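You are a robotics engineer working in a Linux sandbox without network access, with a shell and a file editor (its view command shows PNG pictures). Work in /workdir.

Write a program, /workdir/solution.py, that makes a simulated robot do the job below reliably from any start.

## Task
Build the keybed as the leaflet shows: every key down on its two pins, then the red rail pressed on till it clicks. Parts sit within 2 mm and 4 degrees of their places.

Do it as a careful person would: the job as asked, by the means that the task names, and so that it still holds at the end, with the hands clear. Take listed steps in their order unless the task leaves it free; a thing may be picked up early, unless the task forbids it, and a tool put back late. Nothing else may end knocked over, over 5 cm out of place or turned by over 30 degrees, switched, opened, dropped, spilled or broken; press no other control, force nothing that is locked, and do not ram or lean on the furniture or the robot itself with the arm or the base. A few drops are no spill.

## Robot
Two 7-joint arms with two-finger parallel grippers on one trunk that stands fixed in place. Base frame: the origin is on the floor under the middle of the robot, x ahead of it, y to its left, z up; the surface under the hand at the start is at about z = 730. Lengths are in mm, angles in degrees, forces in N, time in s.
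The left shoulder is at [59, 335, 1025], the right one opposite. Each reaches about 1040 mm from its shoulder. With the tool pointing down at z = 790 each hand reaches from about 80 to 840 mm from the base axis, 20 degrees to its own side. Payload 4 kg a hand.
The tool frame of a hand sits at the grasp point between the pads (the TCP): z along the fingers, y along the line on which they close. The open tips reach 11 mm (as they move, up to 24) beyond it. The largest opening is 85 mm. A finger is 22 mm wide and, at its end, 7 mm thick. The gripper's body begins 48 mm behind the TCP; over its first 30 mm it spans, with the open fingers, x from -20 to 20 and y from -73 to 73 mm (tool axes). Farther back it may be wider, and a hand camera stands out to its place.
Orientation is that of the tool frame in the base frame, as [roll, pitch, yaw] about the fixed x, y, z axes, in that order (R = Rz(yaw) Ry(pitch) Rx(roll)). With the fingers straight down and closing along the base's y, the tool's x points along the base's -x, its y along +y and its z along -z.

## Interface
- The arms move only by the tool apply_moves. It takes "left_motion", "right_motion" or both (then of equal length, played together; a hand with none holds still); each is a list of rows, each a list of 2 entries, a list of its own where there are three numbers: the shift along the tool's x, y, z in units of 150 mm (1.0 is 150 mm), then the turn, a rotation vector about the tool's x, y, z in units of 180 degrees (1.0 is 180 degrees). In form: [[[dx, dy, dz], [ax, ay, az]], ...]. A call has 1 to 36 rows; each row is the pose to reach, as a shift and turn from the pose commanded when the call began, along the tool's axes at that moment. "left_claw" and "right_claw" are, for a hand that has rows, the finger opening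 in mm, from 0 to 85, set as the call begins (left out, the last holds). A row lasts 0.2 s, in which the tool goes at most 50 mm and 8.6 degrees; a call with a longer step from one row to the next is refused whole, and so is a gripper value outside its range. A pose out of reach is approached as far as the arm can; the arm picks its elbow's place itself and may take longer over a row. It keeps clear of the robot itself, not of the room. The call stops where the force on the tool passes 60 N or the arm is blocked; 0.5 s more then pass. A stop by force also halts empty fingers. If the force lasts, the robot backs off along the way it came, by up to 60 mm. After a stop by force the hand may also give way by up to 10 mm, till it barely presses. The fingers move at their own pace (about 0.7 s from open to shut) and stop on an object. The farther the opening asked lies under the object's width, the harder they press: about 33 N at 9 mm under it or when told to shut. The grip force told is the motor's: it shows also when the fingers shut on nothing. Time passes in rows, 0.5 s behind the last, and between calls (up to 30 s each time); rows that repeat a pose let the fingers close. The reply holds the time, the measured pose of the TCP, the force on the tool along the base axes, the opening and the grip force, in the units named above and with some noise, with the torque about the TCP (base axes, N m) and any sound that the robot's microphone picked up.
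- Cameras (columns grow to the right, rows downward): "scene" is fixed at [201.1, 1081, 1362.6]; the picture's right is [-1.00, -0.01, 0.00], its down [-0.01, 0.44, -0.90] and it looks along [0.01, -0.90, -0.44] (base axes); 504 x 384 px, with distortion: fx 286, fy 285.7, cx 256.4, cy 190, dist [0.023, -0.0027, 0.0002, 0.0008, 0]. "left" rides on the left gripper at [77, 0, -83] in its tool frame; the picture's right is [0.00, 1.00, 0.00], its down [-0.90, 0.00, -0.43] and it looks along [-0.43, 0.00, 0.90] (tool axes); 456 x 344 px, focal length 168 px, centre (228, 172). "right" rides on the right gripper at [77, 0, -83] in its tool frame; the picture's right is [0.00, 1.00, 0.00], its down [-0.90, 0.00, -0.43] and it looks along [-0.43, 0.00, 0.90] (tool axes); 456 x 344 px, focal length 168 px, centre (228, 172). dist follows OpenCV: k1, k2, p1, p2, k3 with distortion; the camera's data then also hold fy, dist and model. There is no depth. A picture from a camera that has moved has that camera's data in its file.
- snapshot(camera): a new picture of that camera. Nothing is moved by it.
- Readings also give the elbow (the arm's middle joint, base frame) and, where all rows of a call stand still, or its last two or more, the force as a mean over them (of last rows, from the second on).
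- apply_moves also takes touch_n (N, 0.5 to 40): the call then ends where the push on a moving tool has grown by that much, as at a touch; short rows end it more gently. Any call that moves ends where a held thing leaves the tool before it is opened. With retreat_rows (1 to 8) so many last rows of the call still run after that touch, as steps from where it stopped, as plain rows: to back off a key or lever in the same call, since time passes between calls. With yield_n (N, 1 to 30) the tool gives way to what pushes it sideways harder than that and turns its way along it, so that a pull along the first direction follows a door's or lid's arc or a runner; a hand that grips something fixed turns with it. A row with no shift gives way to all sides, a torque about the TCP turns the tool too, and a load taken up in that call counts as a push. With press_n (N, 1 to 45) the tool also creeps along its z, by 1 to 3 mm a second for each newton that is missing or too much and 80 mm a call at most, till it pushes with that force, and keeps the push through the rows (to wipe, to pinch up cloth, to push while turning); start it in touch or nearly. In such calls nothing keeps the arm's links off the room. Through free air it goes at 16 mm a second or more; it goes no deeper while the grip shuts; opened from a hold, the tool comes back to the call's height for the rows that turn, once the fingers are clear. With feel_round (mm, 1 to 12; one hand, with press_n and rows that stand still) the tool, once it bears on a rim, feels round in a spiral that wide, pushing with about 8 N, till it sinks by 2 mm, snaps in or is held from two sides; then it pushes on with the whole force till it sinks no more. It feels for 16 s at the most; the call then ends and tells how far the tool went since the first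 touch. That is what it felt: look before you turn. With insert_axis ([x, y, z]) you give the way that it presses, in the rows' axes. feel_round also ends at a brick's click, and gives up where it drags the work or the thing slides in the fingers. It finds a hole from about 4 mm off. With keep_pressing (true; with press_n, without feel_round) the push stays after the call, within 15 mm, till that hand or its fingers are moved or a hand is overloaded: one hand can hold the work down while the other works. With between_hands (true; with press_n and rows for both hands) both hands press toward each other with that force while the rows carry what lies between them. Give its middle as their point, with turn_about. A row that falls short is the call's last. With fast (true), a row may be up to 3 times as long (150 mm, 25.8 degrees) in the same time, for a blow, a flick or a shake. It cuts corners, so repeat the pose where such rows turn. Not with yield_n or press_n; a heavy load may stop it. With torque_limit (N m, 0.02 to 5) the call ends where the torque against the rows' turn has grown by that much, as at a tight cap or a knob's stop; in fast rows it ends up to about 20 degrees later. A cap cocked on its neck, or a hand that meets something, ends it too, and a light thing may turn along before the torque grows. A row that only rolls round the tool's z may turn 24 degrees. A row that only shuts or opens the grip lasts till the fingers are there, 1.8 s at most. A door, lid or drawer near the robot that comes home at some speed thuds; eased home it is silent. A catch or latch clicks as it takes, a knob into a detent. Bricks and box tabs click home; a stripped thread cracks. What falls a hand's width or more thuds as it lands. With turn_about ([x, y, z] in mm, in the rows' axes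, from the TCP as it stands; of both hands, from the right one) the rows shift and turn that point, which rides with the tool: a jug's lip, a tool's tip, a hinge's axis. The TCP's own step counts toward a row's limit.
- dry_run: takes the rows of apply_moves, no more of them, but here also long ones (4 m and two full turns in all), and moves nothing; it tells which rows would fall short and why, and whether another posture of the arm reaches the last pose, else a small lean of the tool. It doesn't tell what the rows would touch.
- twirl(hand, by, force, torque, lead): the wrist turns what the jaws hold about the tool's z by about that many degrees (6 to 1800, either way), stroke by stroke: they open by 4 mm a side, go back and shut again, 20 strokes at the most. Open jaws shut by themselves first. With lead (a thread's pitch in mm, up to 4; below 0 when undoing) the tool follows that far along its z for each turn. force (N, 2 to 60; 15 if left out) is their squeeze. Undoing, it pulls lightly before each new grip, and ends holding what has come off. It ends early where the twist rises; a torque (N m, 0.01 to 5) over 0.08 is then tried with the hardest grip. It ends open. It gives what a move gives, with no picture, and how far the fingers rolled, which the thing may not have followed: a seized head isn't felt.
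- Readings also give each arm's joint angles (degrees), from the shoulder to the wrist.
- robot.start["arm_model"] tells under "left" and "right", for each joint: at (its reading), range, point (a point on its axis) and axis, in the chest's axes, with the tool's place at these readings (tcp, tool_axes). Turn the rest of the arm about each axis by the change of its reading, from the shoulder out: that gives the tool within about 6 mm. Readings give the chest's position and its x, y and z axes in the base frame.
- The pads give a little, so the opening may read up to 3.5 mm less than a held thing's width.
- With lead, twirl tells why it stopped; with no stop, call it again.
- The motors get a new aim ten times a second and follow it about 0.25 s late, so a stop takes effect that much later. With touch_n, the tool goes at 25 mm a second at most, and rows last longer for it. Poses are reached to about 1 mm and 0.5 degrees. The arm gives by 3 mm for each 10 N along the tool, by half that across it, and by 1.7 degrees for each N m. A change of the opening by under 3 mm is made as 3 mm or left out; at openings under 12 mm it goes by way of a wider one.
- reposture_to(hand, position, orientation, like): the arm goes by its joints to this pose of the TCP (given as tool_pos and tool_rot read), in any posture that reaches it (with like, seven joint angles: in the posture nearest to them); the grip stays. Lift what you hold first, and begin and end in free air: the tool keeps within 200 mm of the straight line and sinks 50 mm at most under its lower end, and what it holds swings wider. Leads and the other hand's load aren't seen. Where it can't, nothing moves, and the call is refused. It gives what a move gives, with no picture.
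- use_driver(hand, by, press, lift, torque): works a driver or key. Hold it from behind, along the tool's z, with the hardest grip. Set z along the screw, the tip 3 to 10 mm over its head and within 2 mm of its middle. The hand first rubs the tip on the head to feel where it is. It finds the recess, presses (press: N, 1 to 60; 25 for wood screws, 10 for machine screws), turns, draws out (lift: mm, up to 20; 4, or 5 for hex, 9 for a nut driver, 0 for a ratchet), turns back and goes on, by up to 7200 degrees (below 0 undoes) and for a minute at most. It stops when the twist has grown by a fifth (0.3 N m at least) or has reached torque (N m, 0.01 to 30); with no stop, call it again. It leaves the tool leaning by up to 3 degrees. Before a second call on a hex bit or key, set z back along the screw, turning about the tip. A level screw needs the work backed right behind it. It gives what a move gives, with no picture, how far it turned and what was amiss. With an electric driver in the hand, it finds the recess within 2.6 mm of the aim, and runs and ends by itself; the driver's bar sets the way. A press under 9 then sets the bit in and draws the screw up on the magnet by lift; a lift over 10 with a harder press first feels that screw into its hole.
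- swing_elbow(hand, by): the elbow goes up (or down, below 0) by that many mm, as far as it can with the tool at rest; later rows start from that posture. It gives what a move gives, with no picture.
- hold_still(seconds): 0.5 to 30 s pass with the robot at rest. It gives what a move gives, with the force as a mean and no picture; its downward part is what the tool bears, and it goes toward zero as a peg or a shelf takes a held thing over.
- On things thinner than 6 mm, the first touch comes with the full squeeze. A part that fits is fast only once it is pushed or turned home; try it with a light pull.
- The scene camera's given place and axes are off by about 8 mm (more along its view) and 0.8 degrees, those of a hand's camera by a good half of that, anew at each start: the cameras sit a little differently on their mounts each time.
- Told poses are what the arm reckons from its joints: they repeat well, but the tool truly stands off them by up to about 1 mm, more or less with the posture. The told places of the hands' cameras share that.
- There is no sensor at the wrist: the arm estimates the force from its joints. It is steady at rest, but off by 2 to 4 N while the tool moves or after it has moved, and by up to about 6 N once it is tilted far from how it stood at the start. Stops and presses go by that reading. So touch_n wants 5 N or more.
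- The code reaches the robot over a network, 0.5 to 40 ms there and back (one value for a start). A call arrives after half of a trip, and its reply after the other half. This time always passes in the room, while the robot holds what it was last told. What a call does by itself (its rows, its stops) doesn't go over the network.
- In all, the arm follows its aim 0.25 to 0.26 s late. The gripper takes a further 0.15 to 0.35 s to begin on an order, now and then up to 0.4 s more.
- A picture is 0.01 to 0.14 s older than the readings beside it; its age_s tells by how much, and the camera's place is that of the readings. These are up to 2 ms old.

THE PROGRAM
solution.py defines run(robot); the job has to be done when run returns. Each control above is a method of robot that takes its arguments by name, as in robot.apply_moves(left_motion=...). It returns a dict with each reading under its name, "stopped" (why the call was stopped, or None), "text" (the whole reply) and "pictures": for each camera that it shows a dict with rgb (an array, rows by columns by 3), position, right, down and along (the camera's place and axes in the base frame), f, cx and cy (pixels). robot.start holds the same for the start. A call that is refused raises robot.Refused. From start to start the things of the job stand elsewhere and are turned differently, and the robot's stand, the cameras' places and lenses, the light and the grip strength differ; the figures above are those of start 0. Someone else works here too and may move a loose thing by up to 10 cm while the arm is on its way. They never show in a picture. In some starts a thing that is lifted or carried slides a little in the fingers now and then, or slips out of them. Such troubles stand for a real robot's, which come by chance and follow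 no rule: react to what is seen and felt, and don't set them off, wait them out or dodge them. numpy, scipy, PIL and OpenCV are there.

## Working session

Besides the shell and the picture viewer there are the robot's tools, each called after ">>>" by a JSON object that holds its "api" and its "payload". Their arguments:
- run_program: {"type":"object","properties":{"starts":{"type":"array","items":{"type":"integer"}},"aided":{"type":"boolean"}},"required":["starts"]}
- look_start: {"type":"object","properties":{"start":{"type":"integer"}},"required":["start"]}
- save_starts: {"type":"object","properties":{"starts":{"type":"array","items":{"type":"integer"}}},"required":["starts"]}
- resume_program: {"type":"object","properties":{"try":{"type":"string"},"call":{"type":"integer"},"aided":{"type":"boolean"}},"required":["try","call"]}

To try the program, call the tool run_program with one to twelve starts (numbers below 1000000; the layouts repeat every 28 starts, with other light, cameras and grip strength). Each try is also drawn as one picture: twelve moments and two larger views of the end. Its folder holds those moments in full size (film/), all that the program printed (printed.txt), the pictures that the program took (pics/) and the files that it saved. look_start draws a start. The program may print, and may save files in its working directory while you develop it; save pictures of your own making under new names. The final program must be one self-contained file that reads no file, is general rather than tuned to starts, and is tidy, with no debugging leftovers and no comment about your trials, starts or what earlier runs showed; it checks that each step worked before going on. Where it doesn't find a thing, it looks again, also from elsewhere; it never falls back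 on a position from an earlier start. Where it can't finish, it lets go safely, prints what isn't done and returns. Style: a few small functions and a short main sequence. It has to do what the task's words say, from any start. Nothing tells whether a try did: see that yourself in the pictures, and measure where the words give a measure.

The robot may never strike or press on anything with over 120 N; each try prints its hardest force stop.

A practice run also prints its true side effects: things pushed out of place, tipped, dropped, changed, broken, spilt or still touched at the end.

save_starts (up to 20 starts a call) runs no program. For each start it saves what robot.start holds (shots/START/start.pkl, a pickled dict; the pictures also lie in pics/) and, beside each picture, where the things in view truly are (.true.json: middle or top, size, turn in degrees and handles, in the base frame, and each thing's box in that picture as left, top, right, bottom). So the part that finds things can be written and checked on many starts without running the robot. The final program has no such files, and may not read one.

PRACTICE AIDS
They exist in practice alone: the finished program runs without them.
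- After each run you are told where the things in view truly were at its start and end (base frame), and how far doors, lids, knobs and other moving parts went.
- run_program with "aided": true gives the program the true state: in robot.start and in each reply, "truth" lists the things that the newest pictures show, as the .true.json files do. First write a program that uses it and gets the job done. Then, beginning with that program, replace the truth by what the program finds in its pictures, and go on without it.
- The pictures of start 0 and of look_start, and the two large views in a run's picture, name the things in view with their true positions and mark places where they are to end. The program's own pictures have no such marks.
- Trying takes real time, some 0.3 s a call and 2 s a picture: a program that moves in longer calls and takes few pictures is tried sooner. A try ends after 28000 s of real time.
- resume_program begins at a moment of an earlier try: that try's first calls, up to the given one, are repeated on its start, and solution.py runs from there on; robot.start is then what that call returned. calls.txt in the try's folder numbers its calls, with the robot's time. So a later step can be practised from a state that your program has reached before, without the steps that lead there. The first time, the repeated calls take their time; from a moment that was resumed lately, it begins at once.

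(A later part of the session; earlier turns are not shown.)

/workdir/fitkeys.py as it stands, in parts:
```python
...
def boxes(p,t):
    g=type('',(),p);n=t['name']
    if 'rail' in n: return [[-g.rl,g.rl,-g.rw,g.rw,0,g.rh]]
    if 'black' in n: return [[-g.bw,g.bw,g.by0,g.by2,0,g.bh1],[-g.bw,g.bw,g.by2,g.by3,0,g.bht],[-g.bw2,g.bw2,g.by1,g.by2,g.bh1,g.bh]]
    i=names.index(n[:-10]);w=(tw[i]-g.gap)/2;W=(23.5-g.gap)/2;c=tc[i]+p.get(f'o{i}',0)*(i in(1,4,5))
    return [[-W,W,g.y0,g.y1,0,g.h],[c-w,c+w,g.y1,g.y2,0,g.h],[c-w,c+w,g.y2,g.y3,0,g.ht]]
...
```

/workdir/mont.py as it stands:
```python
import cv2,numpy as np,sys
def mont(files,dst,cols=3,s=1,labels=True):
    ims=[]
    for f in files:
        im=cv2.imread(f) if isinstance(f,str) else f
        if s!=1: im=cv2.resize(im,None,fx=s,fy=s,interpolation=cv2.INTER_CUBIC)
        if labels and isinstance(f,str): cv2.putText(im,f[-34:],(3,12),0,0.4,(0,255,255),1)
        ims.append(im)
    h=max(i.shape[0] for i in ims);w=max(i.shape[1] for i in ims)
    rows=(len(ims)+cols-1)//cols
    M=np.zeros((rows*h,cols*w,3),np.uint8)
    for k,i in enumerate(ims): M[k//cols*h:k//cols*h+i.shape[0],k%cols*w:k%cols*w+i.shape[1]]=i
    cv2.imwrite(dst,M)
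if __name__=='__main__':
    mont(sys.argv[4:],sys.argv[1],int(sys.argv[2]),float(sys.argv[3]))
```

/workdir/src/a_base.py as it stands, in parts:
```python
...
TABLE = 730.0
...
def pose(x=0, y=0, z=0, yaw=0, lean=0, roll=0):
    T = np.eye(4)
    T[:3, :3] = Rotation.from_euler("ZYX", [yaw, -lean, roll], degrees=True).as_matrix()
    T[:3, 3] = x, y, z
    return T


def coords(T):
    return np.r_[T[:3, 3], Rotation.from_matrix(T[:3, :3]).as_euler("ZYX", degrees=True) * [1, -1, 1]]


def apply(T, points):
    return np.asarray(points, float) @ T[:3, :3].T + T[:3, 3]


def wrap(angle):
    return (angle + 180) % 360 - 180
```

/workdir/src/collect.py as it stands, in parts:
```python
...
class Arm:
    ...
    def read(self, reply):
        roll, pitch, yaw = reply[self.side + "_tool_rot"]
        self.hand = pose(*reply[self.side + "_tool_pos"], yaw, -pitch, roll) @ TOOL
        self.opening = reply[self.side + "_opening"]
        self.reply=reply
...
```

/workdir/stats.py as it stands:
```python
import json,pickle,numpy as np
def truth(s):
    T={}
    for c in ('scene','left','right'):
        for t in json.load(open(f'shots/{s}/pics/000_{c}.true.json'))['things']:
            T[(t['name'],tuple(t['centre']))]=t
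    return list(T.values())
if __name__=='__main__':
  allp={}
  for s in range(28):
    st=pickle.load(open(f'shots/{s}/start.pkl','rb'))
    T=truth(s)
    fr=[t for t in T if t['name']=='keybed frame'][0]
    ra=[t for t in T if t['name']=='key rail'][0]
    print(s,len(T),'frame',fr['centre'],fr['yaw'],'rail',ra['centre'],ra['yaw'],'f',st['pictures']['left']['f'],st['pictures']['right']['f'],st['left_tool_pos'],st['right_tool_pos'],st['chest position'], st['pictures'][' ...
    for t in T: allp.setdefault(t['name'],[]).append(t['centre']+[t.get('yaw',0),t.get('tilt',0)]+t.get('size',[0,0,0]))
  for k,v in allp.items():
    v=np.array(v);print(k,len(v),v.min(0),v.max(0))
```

```bash
cd /workdir; python3 -c "
import pickle,numpy as np
for s in (29,30,55):
    L=pickle.load(open(f'runs/010_start{s}/log.pkl','rb'))
    st=pickle.load(open(f'shots/{s%28}/start.pkl','rb'))
    print(s,st['left_joint angles'],st['right_joint angles'],st['right_tool_pos'],st['right_elbow'])
    for l in L[(0 if s==29 else 8):]: print('  ',l['side'][0],l['aim'][:5],l['q'])
st=pickle.load(open('shots/0/start.pkl','rb'))
for k,v in st['arm_model']['right'].items(): print(k,v)
for s in range(28):
    st=pickle.load(open(f'shots/{s}/start.pkl','rb'));print(s,np.round(st['left_joint angles']).astype(int),np.round(st['right_joint angles']).astype(int))
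"
```

```text
29 [22.4, 26.7, -19.7, 78.6, 8.9, 76.3, 137.7] [9.6, 32.7, 45.4, 82.7, -23.6, 74.3, -142.4] [533.1, -477.7, 979.9] [289.3, -299.0, 1376.0]
   l [560. 130. 900.   0. -10.] [6.4, 48.1, -28.1, 66.5, 16.1, 78.6, 148.0]
   l [700. 130. 900.   0.  15.] [8.6, 48.3, -23.3, 65.5, 27.4, 56.9, 144.8]
   l [720. 400. 900.   0.  15.] [-21.9, 48.5, -31.0, 68.2, 26.9, 54.6, 170.0]
   l [560. 400. 900.   0. -10.] [-23.8, 45.1, -31.8, 74.3, 22.1, 76.9, 171.1]
   l [650. 260. 900.  90.   0.] [2.1, 46.0, -9.6, 64.9, 7.4, 69.6, 78.5]
   l [480. 260. 900. 180.   0.] [18.9, 25.2, 13.2, 103.8, -7.1, 51.6, -2.6]
   l [420. 110. 900.  90.   0.] [22.3, 25.7, -12.4, 103.7, 6.8, 51.3, 52.3]
   l [420. 400. 900.  90.   0.] [-16.3, 19.1, -6.4, 113.9, 2.7, 47.1, 98.5]
   r [ 560. -130.  900.    0.  -10.] [42.7, 51.6, 50.4, 68.4, -37.7, 86.4, -175.4]
   r [ 700. -130.  900.    0.   15.] [42.7, 53.5, 52.5, 67.0, -42.4, 62.8, -173.8]
   r [ 720. -400.  900.    0.   15.] [15.4, 50.8, 48.1, 69.9, -45.4, 62.0, -145.9]
   r [ 560. -400.  900.    0.  -10.] [19.0, 48.5, 52.3, 76.5, -32.4, 81.3, -146.8]
   r [ 650. -260.  900.  -90.    0.] [30.1, 79.7, 110.6, 75.1, -84.3, 117.4, -175.5]
   r [ 480. -260.  900. -180.    0.] [30.2, 79.7, 110.6, 75.9, -84.0, 117.3, -175.2]
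   r [ 420. -110.  900.  -90.    0.] [18.2, 60.3, 82.6, 84.4, -58.3, 91.3, -71.0]
   r [ 420. -400.  900.  -90.    0.] [12.9, 71.8, 73.5, 22.5, -71.2, 104.7, -125.9]
30 [13.5, 36.2, -30.4, 60.0, 17.4, 87.9, 140.3] [-42.4, 43.4, -81.4, 89.2, 43.0, 84.7, 139.2] [496.9, -321.2, 1000.3] [263.1, -529.9, 1335.0]
   r [ 560. -130.  900.    0.  -10.] [-5.2, 58.8, -62.4, 66.0, 42.5, 87.6, 131.0]
   r [ 700. -130.  900.    0.   15.] [-3.5, 58.1, -57.4, 64.1, 58.0, 69.8, 130.0]
   r [ 720. -400.  900.    0.   15.] [-32.2, 58.6, -61.6, 67.4, 55.9, 66.3, 154.9]
   r [ 560. -400.  900.    0.  -10.] [-35.4, 55.7, -62.5, 74.1, 44.4, 86.6, 155.3]
   r [ 650. -260.  900.  -90.    0.] [-11.3, 52.0, -41.3, 63.7, 32.5, 75.3, 63.4]
   r [ 480. -260.  900. -180.    0.] [-7.1, 27.4, -23.2, 102.8, 13.2, 52.3, -22.0]
   r [ 420. -110.  900.  -90.    0.] [-0.3, 33.3, -47.3, 102.8, 28.9, 56.8, 31.3]
   r [ 420. -400.  900.  -90.    0.] [-48.6, 27.8, -51.4, 112.8, 27.4, 52.3, 73.1]
55 [11.5, 23.3, -29.2, 81.7, 11.3, 77.9, 139.0] [29.4, 29.3, 59.5, 82.6, -25.2, 82.2, -149.8] [520.6, -384.9, 1034.9] [247.9, -234.0, 1389.0]
   r [ 560. -130.  900.    0.  -10.] [-3.4, 56.5, -56.2, 65.6, 37.7, 85.9, 133.7]
   r [ 700. -130.  900.    0.   15.] [-2.0, 55.8, -51.6, 64.7, 53.1, 66.7, 131.8]
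   r [ 720. -400.  900.    0.   15.] [-30.7, 56.2, -55.7, 67.5, 50.6, 63.4, 157.3]
   r [ 560. -400.  900.    0.  -10.] [-33.6, 53.2, -56.8, 73.9, 40.1, 84.4, 158.1]
   r [ 650. -260.  900.  -90.    0.] [-8.7, 50.1, -34.3, 64.0, 26.7, 73.3, 66.9]
   r [ 480. -260.  900. -180.    0.] [-1.6, 26.3, -15.3, 102.8, 8.5, 52.1, -17.5]
   r [ 420. -110.  900.  -90.    0.] [3.6, 31.0, -40.3, 102.8, 23.8, 55.1, 36.2]
   r [ 420. -400.  900.  -90.    0.] [-42.8, 25.1, -42.3, 112.7, 21.6, 50.5, 79.0]
at [10.46, 20.56, -27.46, 80.03, 9.43, 81.7, 142.2]
range [[-175.0, 175.0], [-126.0, 126.0], [-175.0, 175.0], [2.0, 145.0], [-175.0, 175.0], [-117.0, 117.0], [-175.0, 175.0]]
point [[60.0, -330.0, -128.4], [61.0, -335.3, 0.0], [134.8, -328.1, 197.0], [203.7, -309.7, 395.0], [363.0, -178.2, 365.9], [445.7, -113.9, 350.5], [445.5, -113.8, 183.1]]
axis [[0.0, 0.0, 1.0], [-0.1816, 0.9834, 0.0], [-0.3454, -0.0638, -0.9363], [-0.5857, 0.7942, 0.162], [-0.782, -0.6063, 0.1448], [-0.6127, 0.7903, -0.0001], [0.0003, 0.0003, 1.0]]
slides [False, False, False, False, False, False, False]
tcp [445.5, -113.8, 41.0]
tool_axes [[-1.0, 0.0002, 0.0003], [0.0002, 1.0, -0.0003], [-0.0003, -0.0003, -1.0]]
0 [-14  23 -39  84  14  79 154] [ 10  21 -28  80   9  82 142]
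1 [ 22  27 -20  79   9  76 138] [  10   33   45   83  -24   74 -142]
2 [ 14  36 -30  60  17  88 140] [-42  43 -81  89  43  85 139]
3 [-10  20 -29  88  10  74 160] [  9  22 -30  80  11  81 140]
4 [-12  24 -40  79  15  83 153] [  2  34 -39  71  20  82 141]
5 [  9  23 -32  81  12  79 139] [  24   43   65   76  -38   84 -141]
6 [ -4  32 -41  79  21  76 142] [-24  33 -58  90  29  73 141]
7 [-14  27 -40  90  18  70 150] [-25  33 -64  85  29  80 140]
8 [ -6  26 -36  79  15  80 150] [-23  32 -58  88  27  75 142]
9 [ -9  31 -48  76  22  83 143] [-24  32 -56  92  28  72 142]
10 [  0  29 -32  79  16  76 147] [-24  18 -61  89  16  82 143]
11 [ -3  29 -36  79  17  77 147] [-18  31 -55  81  25  81 142]
12 [ 25  28 -16  81   8  72 138] [  19   34   52   86  -27   73 -144]
13 [ -7  14 -37  88   9  80 150] [-30  32 -71  80  30  89 142]
14 [  3  13 -25  88   6  80 152] [-21  31 -55  88  26  75 143]
15 [ -2  13 -30  88   6  80 152] [-16  31 -51  85  24  76 143]
16 [-10  19 -30  80   9  83 160] [-26  27 -54  89  22  75 149]
17 [ -9  27 -40  79  17  80 149] [-41  33 -81  85  33  89 141]
18 [-28  24 -58  81  20  85 151] [ -6  19 -44  83  13  83 142]
19 [  3  30 -28  80  14  74 148] [-33  35 -76  84  34  86 138]
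20 [ -4  28 -35  80  16  76 149] [-23  37 -56  82  31  77 146]
21 [139 -46  83  88  46  97 127] [ 10  20 -28  79  10  83 142]
22 [ 40  19  -5  89   2  73 135] [  35   24   71   87  -23   84 -144]
23 [  6  35 -32  76  19  74 141] [-35  33 -72  90  32  80 140]
24 [  29   29   47   87  -22   73 -159] [ -2  20 -40  86  13  78 141]
25 [ -3  29 -35  78  16  78 148] [-31  33 -61  84  29  80 149]
26 [ -8  35 -49  80  27  77 138] [-16  32 -54  81  26  80 141]
27 [ 12  23 -29  82  11  78 139] [  29   29   60   83  -25   82 -150]
```

```bash
cd /workdir && cat > src/b_shapes.py <<'EOF'


# ---------------------------------------------------------------- shapes
# A shape is a list of boxes (x0, x1, y0, y1, z0, z1) in mm: x from front to back, y to the left, z up.

def both_sides(*boxes):
    return [side for x0, x1, y0, y1, z0, z1 in boxes
            for side in ((x0, x1, y0, y1, z0, z1), (x0, x1, -y1, -y0, z0, z1))]


def white_key(offset, width):
    y0, y1 = offset - width / 2, offset + width / 2
    return [(-20, 47.5, y0, y1, 0, 17), (-67.5, -20, -11.15, 11.15, 0, 17), (47.5, 67.5, y0, y1, 0, 10)]


def gripper(opening):
    pad, tip = opening / 2, -24 + 13 * (opening / 85) ** 2.5
    return both_sides((-12, 12, pad - 0.5, pad + 11, tip - 2, tip + 42), (-21, 21, pad + 1, max(pad + 35, 60), tip + 32, 90),
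                      (-22, 22, pad + 20, 80, 35, 100)) + [(-38, 38, -50, 50, 68, 150)]


def rim_points(boxes, spacing):
    """Points along the outer edges of a shape, and the edges' directions."""
    points, directions = [], []
    for box, axis in itertools.product(boxes, range(3)):
        across = [a for a in range(3) if a != axis]
        count = int((box[axis, 1] - box[axis, 0] - 2) / spacing)
        for corner in itertools.product(*box[across]):
            line = np.zeros((max(count, 0), 3))
            line[:, across] = corner
            line[:, axis] = box[axis].mean() + spacing * (np.arange(count) - (count - 1) / 2)
            filled = 0
            for nudge in itertools.product((-0.05, 0.05), repeat=2):
                filled += distance(boxes, line + np.insert(nudge, axis, 0)) < 0
            points += list(line[filled == 1])
            directions += [np.eye(3)[axis]] * int(np.sum(filled == 1))
    return np.array(points), np.array(directions)


def distance(boxes, points):
    """From each point to the nearest box; below zero inside one."""
    out = np.maximum(boxes[..., 0] - points[:, None], points[:, None] - boxes[..., 1])
    return (norm(np.maximum(out, 0), axis=2) + np.minimum(out.max(2), 0)).min(1)


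def hidden(boxes, points, eye):
    """Which of the points have a box between them and the eye."""
    ray = eye - points + 1e-9
    t0, t1 = ((boxes[..., i] + inset - points[:, None]) / ray[:, None] for i, inset in enumerate((0.03, -0.03)))
    enter, leave = np.minimum(t0, t1).max(2), np.maximum(t0, t1).min(2)
    return ((leave > enter) & (leave > 0) & (enter < 1)).any(1)


class Shape:
    """The first boxes (as many as `marks`) show the colour by which the part is looked for."""

    def __init__(self, name, colour, boxes, seat=None, marks=1, spacing=2.5):
        self.name, self.colour, self.seat = name, colour, seat
        self.boxes = np.reshape(boxes, (-1, 3, 2)).astype(float)
        self.marks = self.boxes[:marks]
        self.rim, self.along = rim_points(self.boxes, spacing)
        self.top = self.boxes[0, 2, 1]
        self.middle, self.width = self.boxes[0, 1].mean(), np.ptp(self.boxes[0, 1])


TAILS = {"C3": (4.7, 12.9), "D": (0, 12.9), "E": (-4.7, 12.9), "F": (5.04, 12.23),
         "G": (1.68, 12.23), "A": (-1.68, 12.23), "B": (-5.04, 12.23), "C4": (0, 22.3)}
WHITES = [Shape(name + " key", "white", white_key(*tail), pose(3.8, 23.5 * (3.5 - i), 13), marks=2)
          for i, (name, tail) in enumerate(TAILS.items())]
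BLACK = Shape("black key", "black", [(-43, 23, -5.95, 5.95, 0, 17), (23, 43, -5.95, 5.95, 0, 10),
                                     (-37.4, 22.5, -4.75, 4.75, 17, 28)], marks=2, spacing=2)
BLACK_SEATS = [pose(28.3, y, 13) for y in (72.85, 44.65, 3.36, -23.5, -50.36)]
RAIL = Shape("rail", "red", [(-112, 112, -12, 12, 0, 18)], pose(65.3, 0, 23.5, 90))
FRAME = Shape("frame", "tan", both_sides((-64.5, 77.1, 95.3, 112, 7.5, 23.5), (61.8, 68.8, 100.5, 107.5, 23.5, 31.5))
              + [(x, x + 20, -95.3, 95.3, 7.5, 13) for x in (-50.75, -8.7, 51.25)]
              + [(-79, 79, -112, 112, 0, 7.5)], marks=2, spacing=4)


class Part:
    def __init__(self, shape, place):
        self.shape, self.pose = shape, place
EOF
cat > src/c_vision.py <<'EOF'


# ---------------------------------------------------------------- seeing

def twist(x):
    T = np.eye(4)
    T[:3, :3], T[:3, 3] = Rotation.from_rotvec(x[3:], degrees=True).as_matrix(), x[:3]
    return T


class View:
    """A picture from a hand's camera, with the hand's pose when it was taken."""

    def __init__(self, arm, picture):
        self.arm, self.hand = arm, arm.hand
        self.image = cv2.GaussianBlur(picture["rgb"].astype("f4"), (0, 0), 0.5)
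        self.f, self.centre = picture["f"], np.array([picture["cx"], picture["cy"]]) - 0.5
        height, width = self.image.shape[:2]
        pixels = np.dstack(np.meshgrid(np.arange(0.5, width, 2), np.arange(0.5, height, 2))).reshape(-1, 2)
        rays = apply(arm.eye, 300 * np.c_[(pixels - self.centre) / self.f, np.ones(len(pixels))])
        fingers = hidden(np.reshape(gripper(arm.opening), (-1, 3, 2)), rays, arm.eye[:3, 3])
        self.free = np.pad(cv2.resize(1 - fingers.reshape(height // 2, -1).astype("f4"), (width, height))[3:-3, 3:-3], 3)

    @property
    def camera(self):
        return self.hand @ self.arm.eye

    def project(self, points):
        """Pixels of points in the camera's axes, and which of them show."""
        uv = points[:, :2] / np.maximum(points[:, 2:], 1) * self.f + self.centre
        u, v = np.clip(uv.round(), 0, np.subtract(self.free.shape[::-1], 1)).astype(int).T
        return uv, (self.free[v, u] > 0.9) & (points[:, 2] > 15)

    def edges(self, uv, normal, reach):
        """For each pixel, the offset along its normal to the likeliest edge, and that edge's strength."""
        steps = np.arange(-reach - 1.5, reach + 1.51, 0.5)
        beside = (normal[:, ::-1] * [1, -1])[:, None] * np.array([[-1], [0], [1]])
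        grid = (uv[:, None] + normal[:, None] * steps[:, None])[:, :, None] + beside[:, None]
        profile = cv2.remap(self.image, grid.reshape(len(uv), -1, 2).astype("f4"), None, cv2.INTER_CUBIC,
                            borderMode=cv2.BORDER_REPLICATE).reshape(len(uv), -1, 3, 3).mean(2)
        slope, steps = norm(profile[:, 2:] - profile[:, :-2], axis=2), steps[2:-2]
        before, at, after = slope[:, :-2], slope[:, 1:-1], slope[:, 2:]
        peak = at * (at >= before) * (at >= after)
        best = np.arange(len(uv)), (peak * np.exp(-0.85 * (steps / reach) ** 2)).argmax(1)
        finer = 0.25 * (before - after) / np.minimum(before - 2 * at + after, -1e-6)
        return steps[best[1]] + np.clip(finer[best], -0.25, 0.25), peak[best]


def outline(view, part, others):
    """The part's edge points that should stand out in a view: in its own axes, as pixels, and their normals."""
    shape, to_camera = part.shape, inv(view.camera) @ part.pose
    eye = inv(to_camera)[:3, 3]
    uv, shown = view.project(apply(to_camera, shape.rim))
    shown[shown] = ~hidden(shape.boxes, shape.rim[shown], eye)
    for other in others:
        if other is not part and norm((other.pose - part.pose)[:3, 3]) < 170:
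            there = inv(other.pose) @ part.pose
            shown[shown] = ~hidden(other.shape.boxes, apply(there, shape.rim[shown]), apply(there, eye))
    points, along, uv = shape.rim[shown], shape.along[shown], uv[shown]
    tangent = view.project(apply(to_camera, points + 0.1 * along))[0] - uv
    tangent /= norm(tangent, axis=1, keepdims=True) + 1e-12
    normal = tangent[:, ::-1] * [-1, 1]
    if shape.colour == "black":
        aside = np.cross(along, points - eye)
        aside *= 0.3 / (norm(aside, axis=1, keepdims=True) + 1e-9)
        clear = ~np.all([hidden(shape.boxes, 2 * (points + s * aside) - eye, eye) for s in (-1, 1)], axis=0)
    else:
        across, lengthwise = (abs(d @ uv.T - np.sum(d * uv, axis=1, keepdims=True)) for d in (normal, tangent))
        clear = ~((across > 0.4) & (across < 2.5) & (lengthwise < 2)).any(1)
    return points[clear], uv[clear], normal[clear]


def sightings(part, views, others, reach):
    """Per view: the part's edge points, their normals, the offsets of the edges found and their weights."""
    for view in views:
        if norm((view.camera - part.pose)[:3, 3]) < 420:
            points, uv, normal = outline(view, part, others)
            if len(points) > 15:
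                offset, strength = view.edges(uv, normal, reach)
                yield view, points, normal, offset, strength / (strength + 10)


def support(part, views, others=()):
    """The share of the part's outline on which the pictures do show an edge."""
    hits = [weight * np.exp(-(offset / 0.7) ** 2) for *_, offset, weight in sightings(part, views, others, 2)]
    return np.concatenate(hits + [np.zeros(20)]).mean()


LYING = (30, 30, 0.05, 0.02, 0.02, 20)


def fit(play, views, reaches=(4, 3, 2, 1.5), others=()):
    """Moves parts (and the arms' cameras) till the outlines lie on the pictures' edges.

    play tells for each of them how far it may be off: mm along, then degrees about its x, y and z."""
    names = {thing: "eye" if isinstance(thing, Arm) else "pose" for thing in play}
    start = {thing: getattr(thing, names[thing]) for thing in play}
    slot = {thing: slice(6 * i, 6 * i + 6) for i, thing in enumerate(play)}
    prior = np.concatenate(list(play.values())) ** -2.0
    x = np.zeros(len(prior))
    for reach in reaches:
        rows = [np.zeros((0, len(x) + 2))]
        for part in (thing for thing in play if names[thing] == "pose"):
            for view, points, normal, offset, weight in sightings(part, views, others, reach):
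                to_camera = inv(view.camera) @ part.pose
                seen = apply(to_camera, points)
                pull = view.f / seen[:, 2:] * np.c_[normal, -np.sum(normal * seen[:, :2], axis=1) / seen[:, 2]]
                own = pull @ to_camera[:3, :3]
                row = np.c_[np.zeros((len(points), len(x))), offset, weight]
                row[:, slot[part]] = np.c_[own, np.radians(np.cross(points, own))]
                if view.arm in play:
                    row[:, slot[view.arm]] = -np.c_[pull, np.radians(np.cross(seen, pull))]
                rows.append(row)
        rows = np.vstack(rows)
        J, offset, weight, step = rows[:, :-2], rows[:, -2], rows[:, -1], np.zeros(len(x))
        for scale in np.linspace(reach / 2, reach / 5, 6):
            w = (weight / 0.5) ** 2 / (1 + ((offset - J @ step) / scale) ** 2) ** 1.5
            step = np.linalg.solve(J.T @ (J * w[:, None]) + np.diag(prior), J.T @ (w * offset) - prior * x)
        x += step
        for thing in play:
            setattr(thing, names[thing], start[thing] @ twist(x[slot[thing]]))


GRID = 2.0
MAP_X, MAP_Y = np.arange(260, 960, GRID), np.arange(-640, 640, GRID)
COLOURS = {"white": lambda r, g, b: np.minimum(np.minimum(r, g), b),
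           "black": lambda r, g, b: -np.maximum(np.maximum(r, g), b),
           "red": lambda r, g, b: r - np.maximum(g, b),
           "tan": lambda r, g, b: np.minimum(r, g) - b}


def colour_map(views, colour, height):
    """From above, how strongly the views agree on a colour at a height over the table."""
    x, y = np.meshgrid(MAP_X, MAP_Y, indexing="ij")
    points = np.c_[x.ravel(), y.ravel(), np.full(x.size, TABLE + height)]
    layers = []
    for view in views:
        seen = apply(inv(view.camera), points)
        uv, shown = view.project(seen)
        feature = COLOURS[colour](*cv2.split(np.log(view.image + 12)))
        layer = cv2.remap(feature, uv.reshape(*x.shape, 2).astype("f4"), None, cv2.INTER_LINEAR)
        shown &= norm(seen, axis=1) < 1.8 * (view.camera[2, 3] - TABLE)
        layers.append(np.where(shown.reshape(x.shape), layer, np.nan))
    layers = np.sort(layers, axis=0)
    return np.take_along_axis(layers, np.isfinite(layers).sum(0, keepdims=True) // 3 * (len(views) > 2), 0)[0]
EOF
cat > harness.py <<'EOF'
import pickle,sys,time,glob,numpy as np,cv2
from stats import truth
from mont import mont
def load(*names):
    G={}
    exec(compile(''.join(open(f'src/{n}.py').read() for n in names),'core','exec'),G)
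    return G
NM={'low c':'C3','high c':'C4'}
def true_parts(G,things):
    out=[]
    for t in things:
        n=t['name'];yaw=t.get('yaw',0)+90
        if n=='keybed frame': sh=G['FRAME']
        elif n=='key rail': sh=G['RAIL'];yaw-=90
        elif n=='black piano key': sh=G['BLACK']
        elif n.endswith('piano key'): k=n[:-10];k=NM.get(k,k.upper());sh=[w for w in G['WHITES'] if w.name==k+' key'][0]
        else: continue
        out.append(G['Part'](sh,G['pose'](*t['centre'][:2],730,yaw)))
    return out
def views_of(G,f,sel=None):
    L=pickle.load(open(f,'rb'));arms={};V=[]
    for l in (L if sel is None else L[sel]):
        if l['side'] not in arms:
            a=G['Arm'].__new__(G['Arm']);a.eye=l['eye'];a.side=l['side'];arms[l['side']]=a
        a=arms[l['side']];a.hand=l['hand'];a.opening=l['opening'];V.append(G['View'](a,l['pic']))
    return V,arms
def drawv(G,v,parts,others=(),s=2,mask=True):
    im=v.image.copy()
    if mask: im[...,2]+=40*(1-v.free)
    im=cv2.resize(np.clip(im*1.3,0,255).astype('u1')[...,::-1],None,fx=s,fy=s,interpolation=cv2.INTER_CUBIC)
    for p in parts:
        for u,w in G['outline'](v,p,others)[1]: cv2.circle(im,(int(((u+.5)*s-.5)*16),int(((w+.5)*s-.5)*16)),8,(0,255,255),-1,cv2.LINE_AA,4)
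    return im
SURV=sorted(glob.glob('runs/009_*/log.pkl')+glob.glob('runs/010_*/log.pkl'))
def startno(f): return int(f.split('start')[1].split('/')[0])
EOF
echo "class Arm: pass" > src/stub.py
cat > t1.py <<'EOF'
from harness import *
G=load('a_base','b_shapes','stub','c_vision');globals().update(G)
for f in SURV:
    t=time.time();V,arms=views_of(G,f);P=true_parts(G,truth(startno(f)%28));T0=[p.pose for p in P];t1=time.time()
    e0={s:a.eye for s,a in arms.items()}
    fit({**{p:LYING for p in P},**{a:(4,4,4,.6,.6,.6) for a in arms.values()}},V,(5,4,3,2,1.5),P)
    d=np.array([coords(p.pose)-coords(t) for p,t in zip(P,T0)])[:,[0,1,3]];d[:,2]=wrap(d[:,2])
    print(startno(f),round(t1-t,1),round(time.time()-t1,1),[coords(inv(e0[s])@a.eye).round(1).tolist() for s,a in arms.items()],d.mean(0).round(1),abs(d).max(0).round(1))
    print('    ',' '.join(f'{p.shape.name.split()[0]}:{support(p,V,P):.2f}' for p in P))
    if f==SURV[0]:
        mont([drawv(G,V[i],P,P) for i in (0,4,8,12)],'v/a.png',2)
        ms=[]
        for c,h,lo,hi in (('white',17,3,5.5),('black',15,-5.3,-3),('red',18,-.5,1),('tan',23.5,-.4,.6)):
            t=time.time();m=colour_map(V,c,h);print(time.time()-t);ms.append(cv2.cvtColor(np.clip(np.nan_to_num((m-lo)/(hi-lo))*255,0,255).astype('u1')[::-1,::-1],cv2.COLOR_GRAY2BGR))
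        mont(ms,'v/b.png',2)
EOF
python3 t1.py
```

```text
28 0.7 1.1 [[-0.5, 1.8, 1.5, 0.0, 0.3, 0.2], [-5.4, 5.6, -1.3, 0.1, -0.3, -0.0]] [-0.6 -0.1 -0.1] [1.6 1.2 0.7]
     frame:0.40 C3:0.66 black:0.39 D:0.58 black:0.53 E:0.72 F:0.65 black:0.34 G:0.77 black:0.42 A:0.62 black:0.41 B:0.69 C4:0.60 rail:0.61
0.2998471260070801
0.28303956985473633
0.27013349533081055
0.27913331985473633
29 0.6 1.0 [[4.8, 6.7, -0.9, -0.6, 0.5, -0.0], [1.6, -0.5, -5.2, 0.0, -0.3, 0.1]] [-0.  -0.6  0.1] [1.6 2.  3.1]
     frame:0.49 C3:0.43 black:0.28 D:0.53 black:0.50 E:0.75 F:0.52 black:0.40 G:0.75 black:0.61 A:0.52 black:0.26 B:0.76 C4:0.58 rail:0.59
30 0.6 1.2 [[2.8, -2.7, 1.3, -0.1, 0.2, -0.1], [5.9, -1.6, -0.3, 0.3, -0.0, -0.2]] [0.2 0.4 0.3] [1.  1.2 0.7]
     frame:0.55 C3:0.74 black:0.55 D:0.63 black:0.50 E:0.75 F:0.70 black:0.52 G:0.74 black:0.55 A:0.72 black:0.45 B:0.71 C4:0.68 rail:0.63
33 0.6 1.1 [[-5.1, -1.9, -4.3, 0.2, -0.5, -0.2], [-3.7, -0.3, 0.7, -0.2, 0.7, 0.4]] [-0.3  0.2 -0. ] [1.7 1.7 0.6]
     frame:0.51 C3:0.60 black:0.41 D:0.72 black:0.40 E:0.58 F:0.62 black:0.44 G:0.52 black:0.50 A:0.64 black:0.51 B:0.49 C4:0.58 rail:0.50
37 0.7 1.5 [[3.7, 2.6, -6.0, 0.3, -0.0, 0.6], [-2.4, 2.8, 2.8, 0.2, -0.5, -0.2]] [-0.3 -0.1  0.1] [0.9 0.9 0.7]
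     frame:0.58 C3:0.71 black:0.49 D:0.77 black:0.52 E:0.73 F:0.67 black:0.47 G:0.71 black:0.47 A:0.70 black:0.47 B:0.72 C4:0.68 rail:0.59
38 0.7 1.6 [[-1.1, 1.2, -1.3, -0.1, -0.1, -0.0], [2.6, 0.9, 6.5, -0.1, 0.4, -0.4]] [ 0.3 -0.1  0. ] [1.4 1.2 0.4]
     frame:0.61 C3:0.69 black:0.56 D:0.70 black:0.49 E:0.76 F:0.77 black:0.65 G:0.70 black:0.57 A:0.71 black:0.48 B:0.73 C4:0.76 rail:0.56
39 0.7 1.3 [[1.3, -1.6, 5.7, 0.7, -0.2, -0.0], [3.4, 5.0, 3.3, -0.3, -0.1, -0.0]] [-0.3  0.1  0.1] [1.4 0.7 0.7]
     frame:0.55 C3:0.72 black:0.46 D:0.70 black:0.55 E:0.71 F:0.75 black:0.51 G:0.75 black:0.45 A:0.66 black:0.53 B:0.73 C4:0.75 rail:0.67
42 0.6 1.2 [[-5.0, -3.1, 2.0, -0.4, 0.0, -0.1], [-5.5, -0.5, -7.7, 0.4, -0.0, -0.1]] [ 0.   0.4 -0. ] [0.7 1.3 0.7]
     frame:0.54 C3:0.50 black:0.54 D:0.52 black:0.43 E:0.60 F:0.63 black:0.61 G:0.43 black:0.66 A:0.65 black:0.70 B:0.56 C4:0.72 rail:0.44
44 0.6 1.0 [[3.7, 0.1, 6.9, 0.7, -0.2, 0.4], [2.4, -3.2, 1.4, -0.0, 0.6, -0.1]] [-0.3 -0.3 -0.1] [1.2 1.7 0.5]
     frame:0.49 C3:0.71 black:0.38 D:0.64 black:0.52 E:0.65 F:0.70 black:0.39 G:0.73 black:0.40 A:0.54 black:0.39 B:0.70 C4:0.72 rail:0.62
46 0.6 1.7 [[2.8, -1.2, -2.5, 0.0, -0.0, 0.4], [-1.9, -7.1, 3.7, -0.3, 0.1, -0.2]] [ 0.1 -0.3 -0.1] [0.6 1.  0.5]
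     frame:0.57 C3:0.72 black:0.50 D:0.73 black:0.60 E:0.79 F:0.73 black:0.58 G:0.75 black:0.46 A:0.77 black:0.49 B:0.71 C4:0.70 rail:0.61
49 0.7 1.1 [[0.5, 1.9, 0.3, -0.5, 0.1, 0.2], [2.0, 3.5, -1.9, 0.1, -0.3, -0.2]] [-0.6  0.2 -0.1] [1.8 0.7 0.5]
     frame:0.49 C3:0.70 black:0.49 D:0.71 black:0.48 E:0.68 F:0.70 black:0.61 G:0.68 black:0.49 A:0.67 black:0.68 B:0.67 C4:0.71 rail:0.56
52 0.6 2.7 [[-4.7, -0.2, 2.1, -0.3, 0.0, -0.5], [3.0, -3.0, -6.2, -0.0, -0.0, 0.3]] [ 0.5  0.4 -0.2] [1.  1.1 0.7]
     frame:0.61 C3:0.77 black:0.45 D:0.70 black:0.63 E:0.73 F:0.73 black:0.59 G:0.72 black:0.45 A:0.73 black:0.46 B:0.68 C4:0.69 rail:0.64
55 0.6 1.3 [[-0.0, 3.2, 5.1, -0.1, -0.4, 0.4], [3.9, -2.3, -4.2, -0.1, -0.3, 0.2]] [-0.6  1.2  0.4] [5.5 3.2 1.4]
     frame:0.55 C3:0.39 black:0.35 D:0.53 black:0.51 E:0.73 F:0.74 black:0.32 G:0.74 black:0.32 A:0.28 black:0.34 B:0.76 C4:0.57 rail:0.62
```

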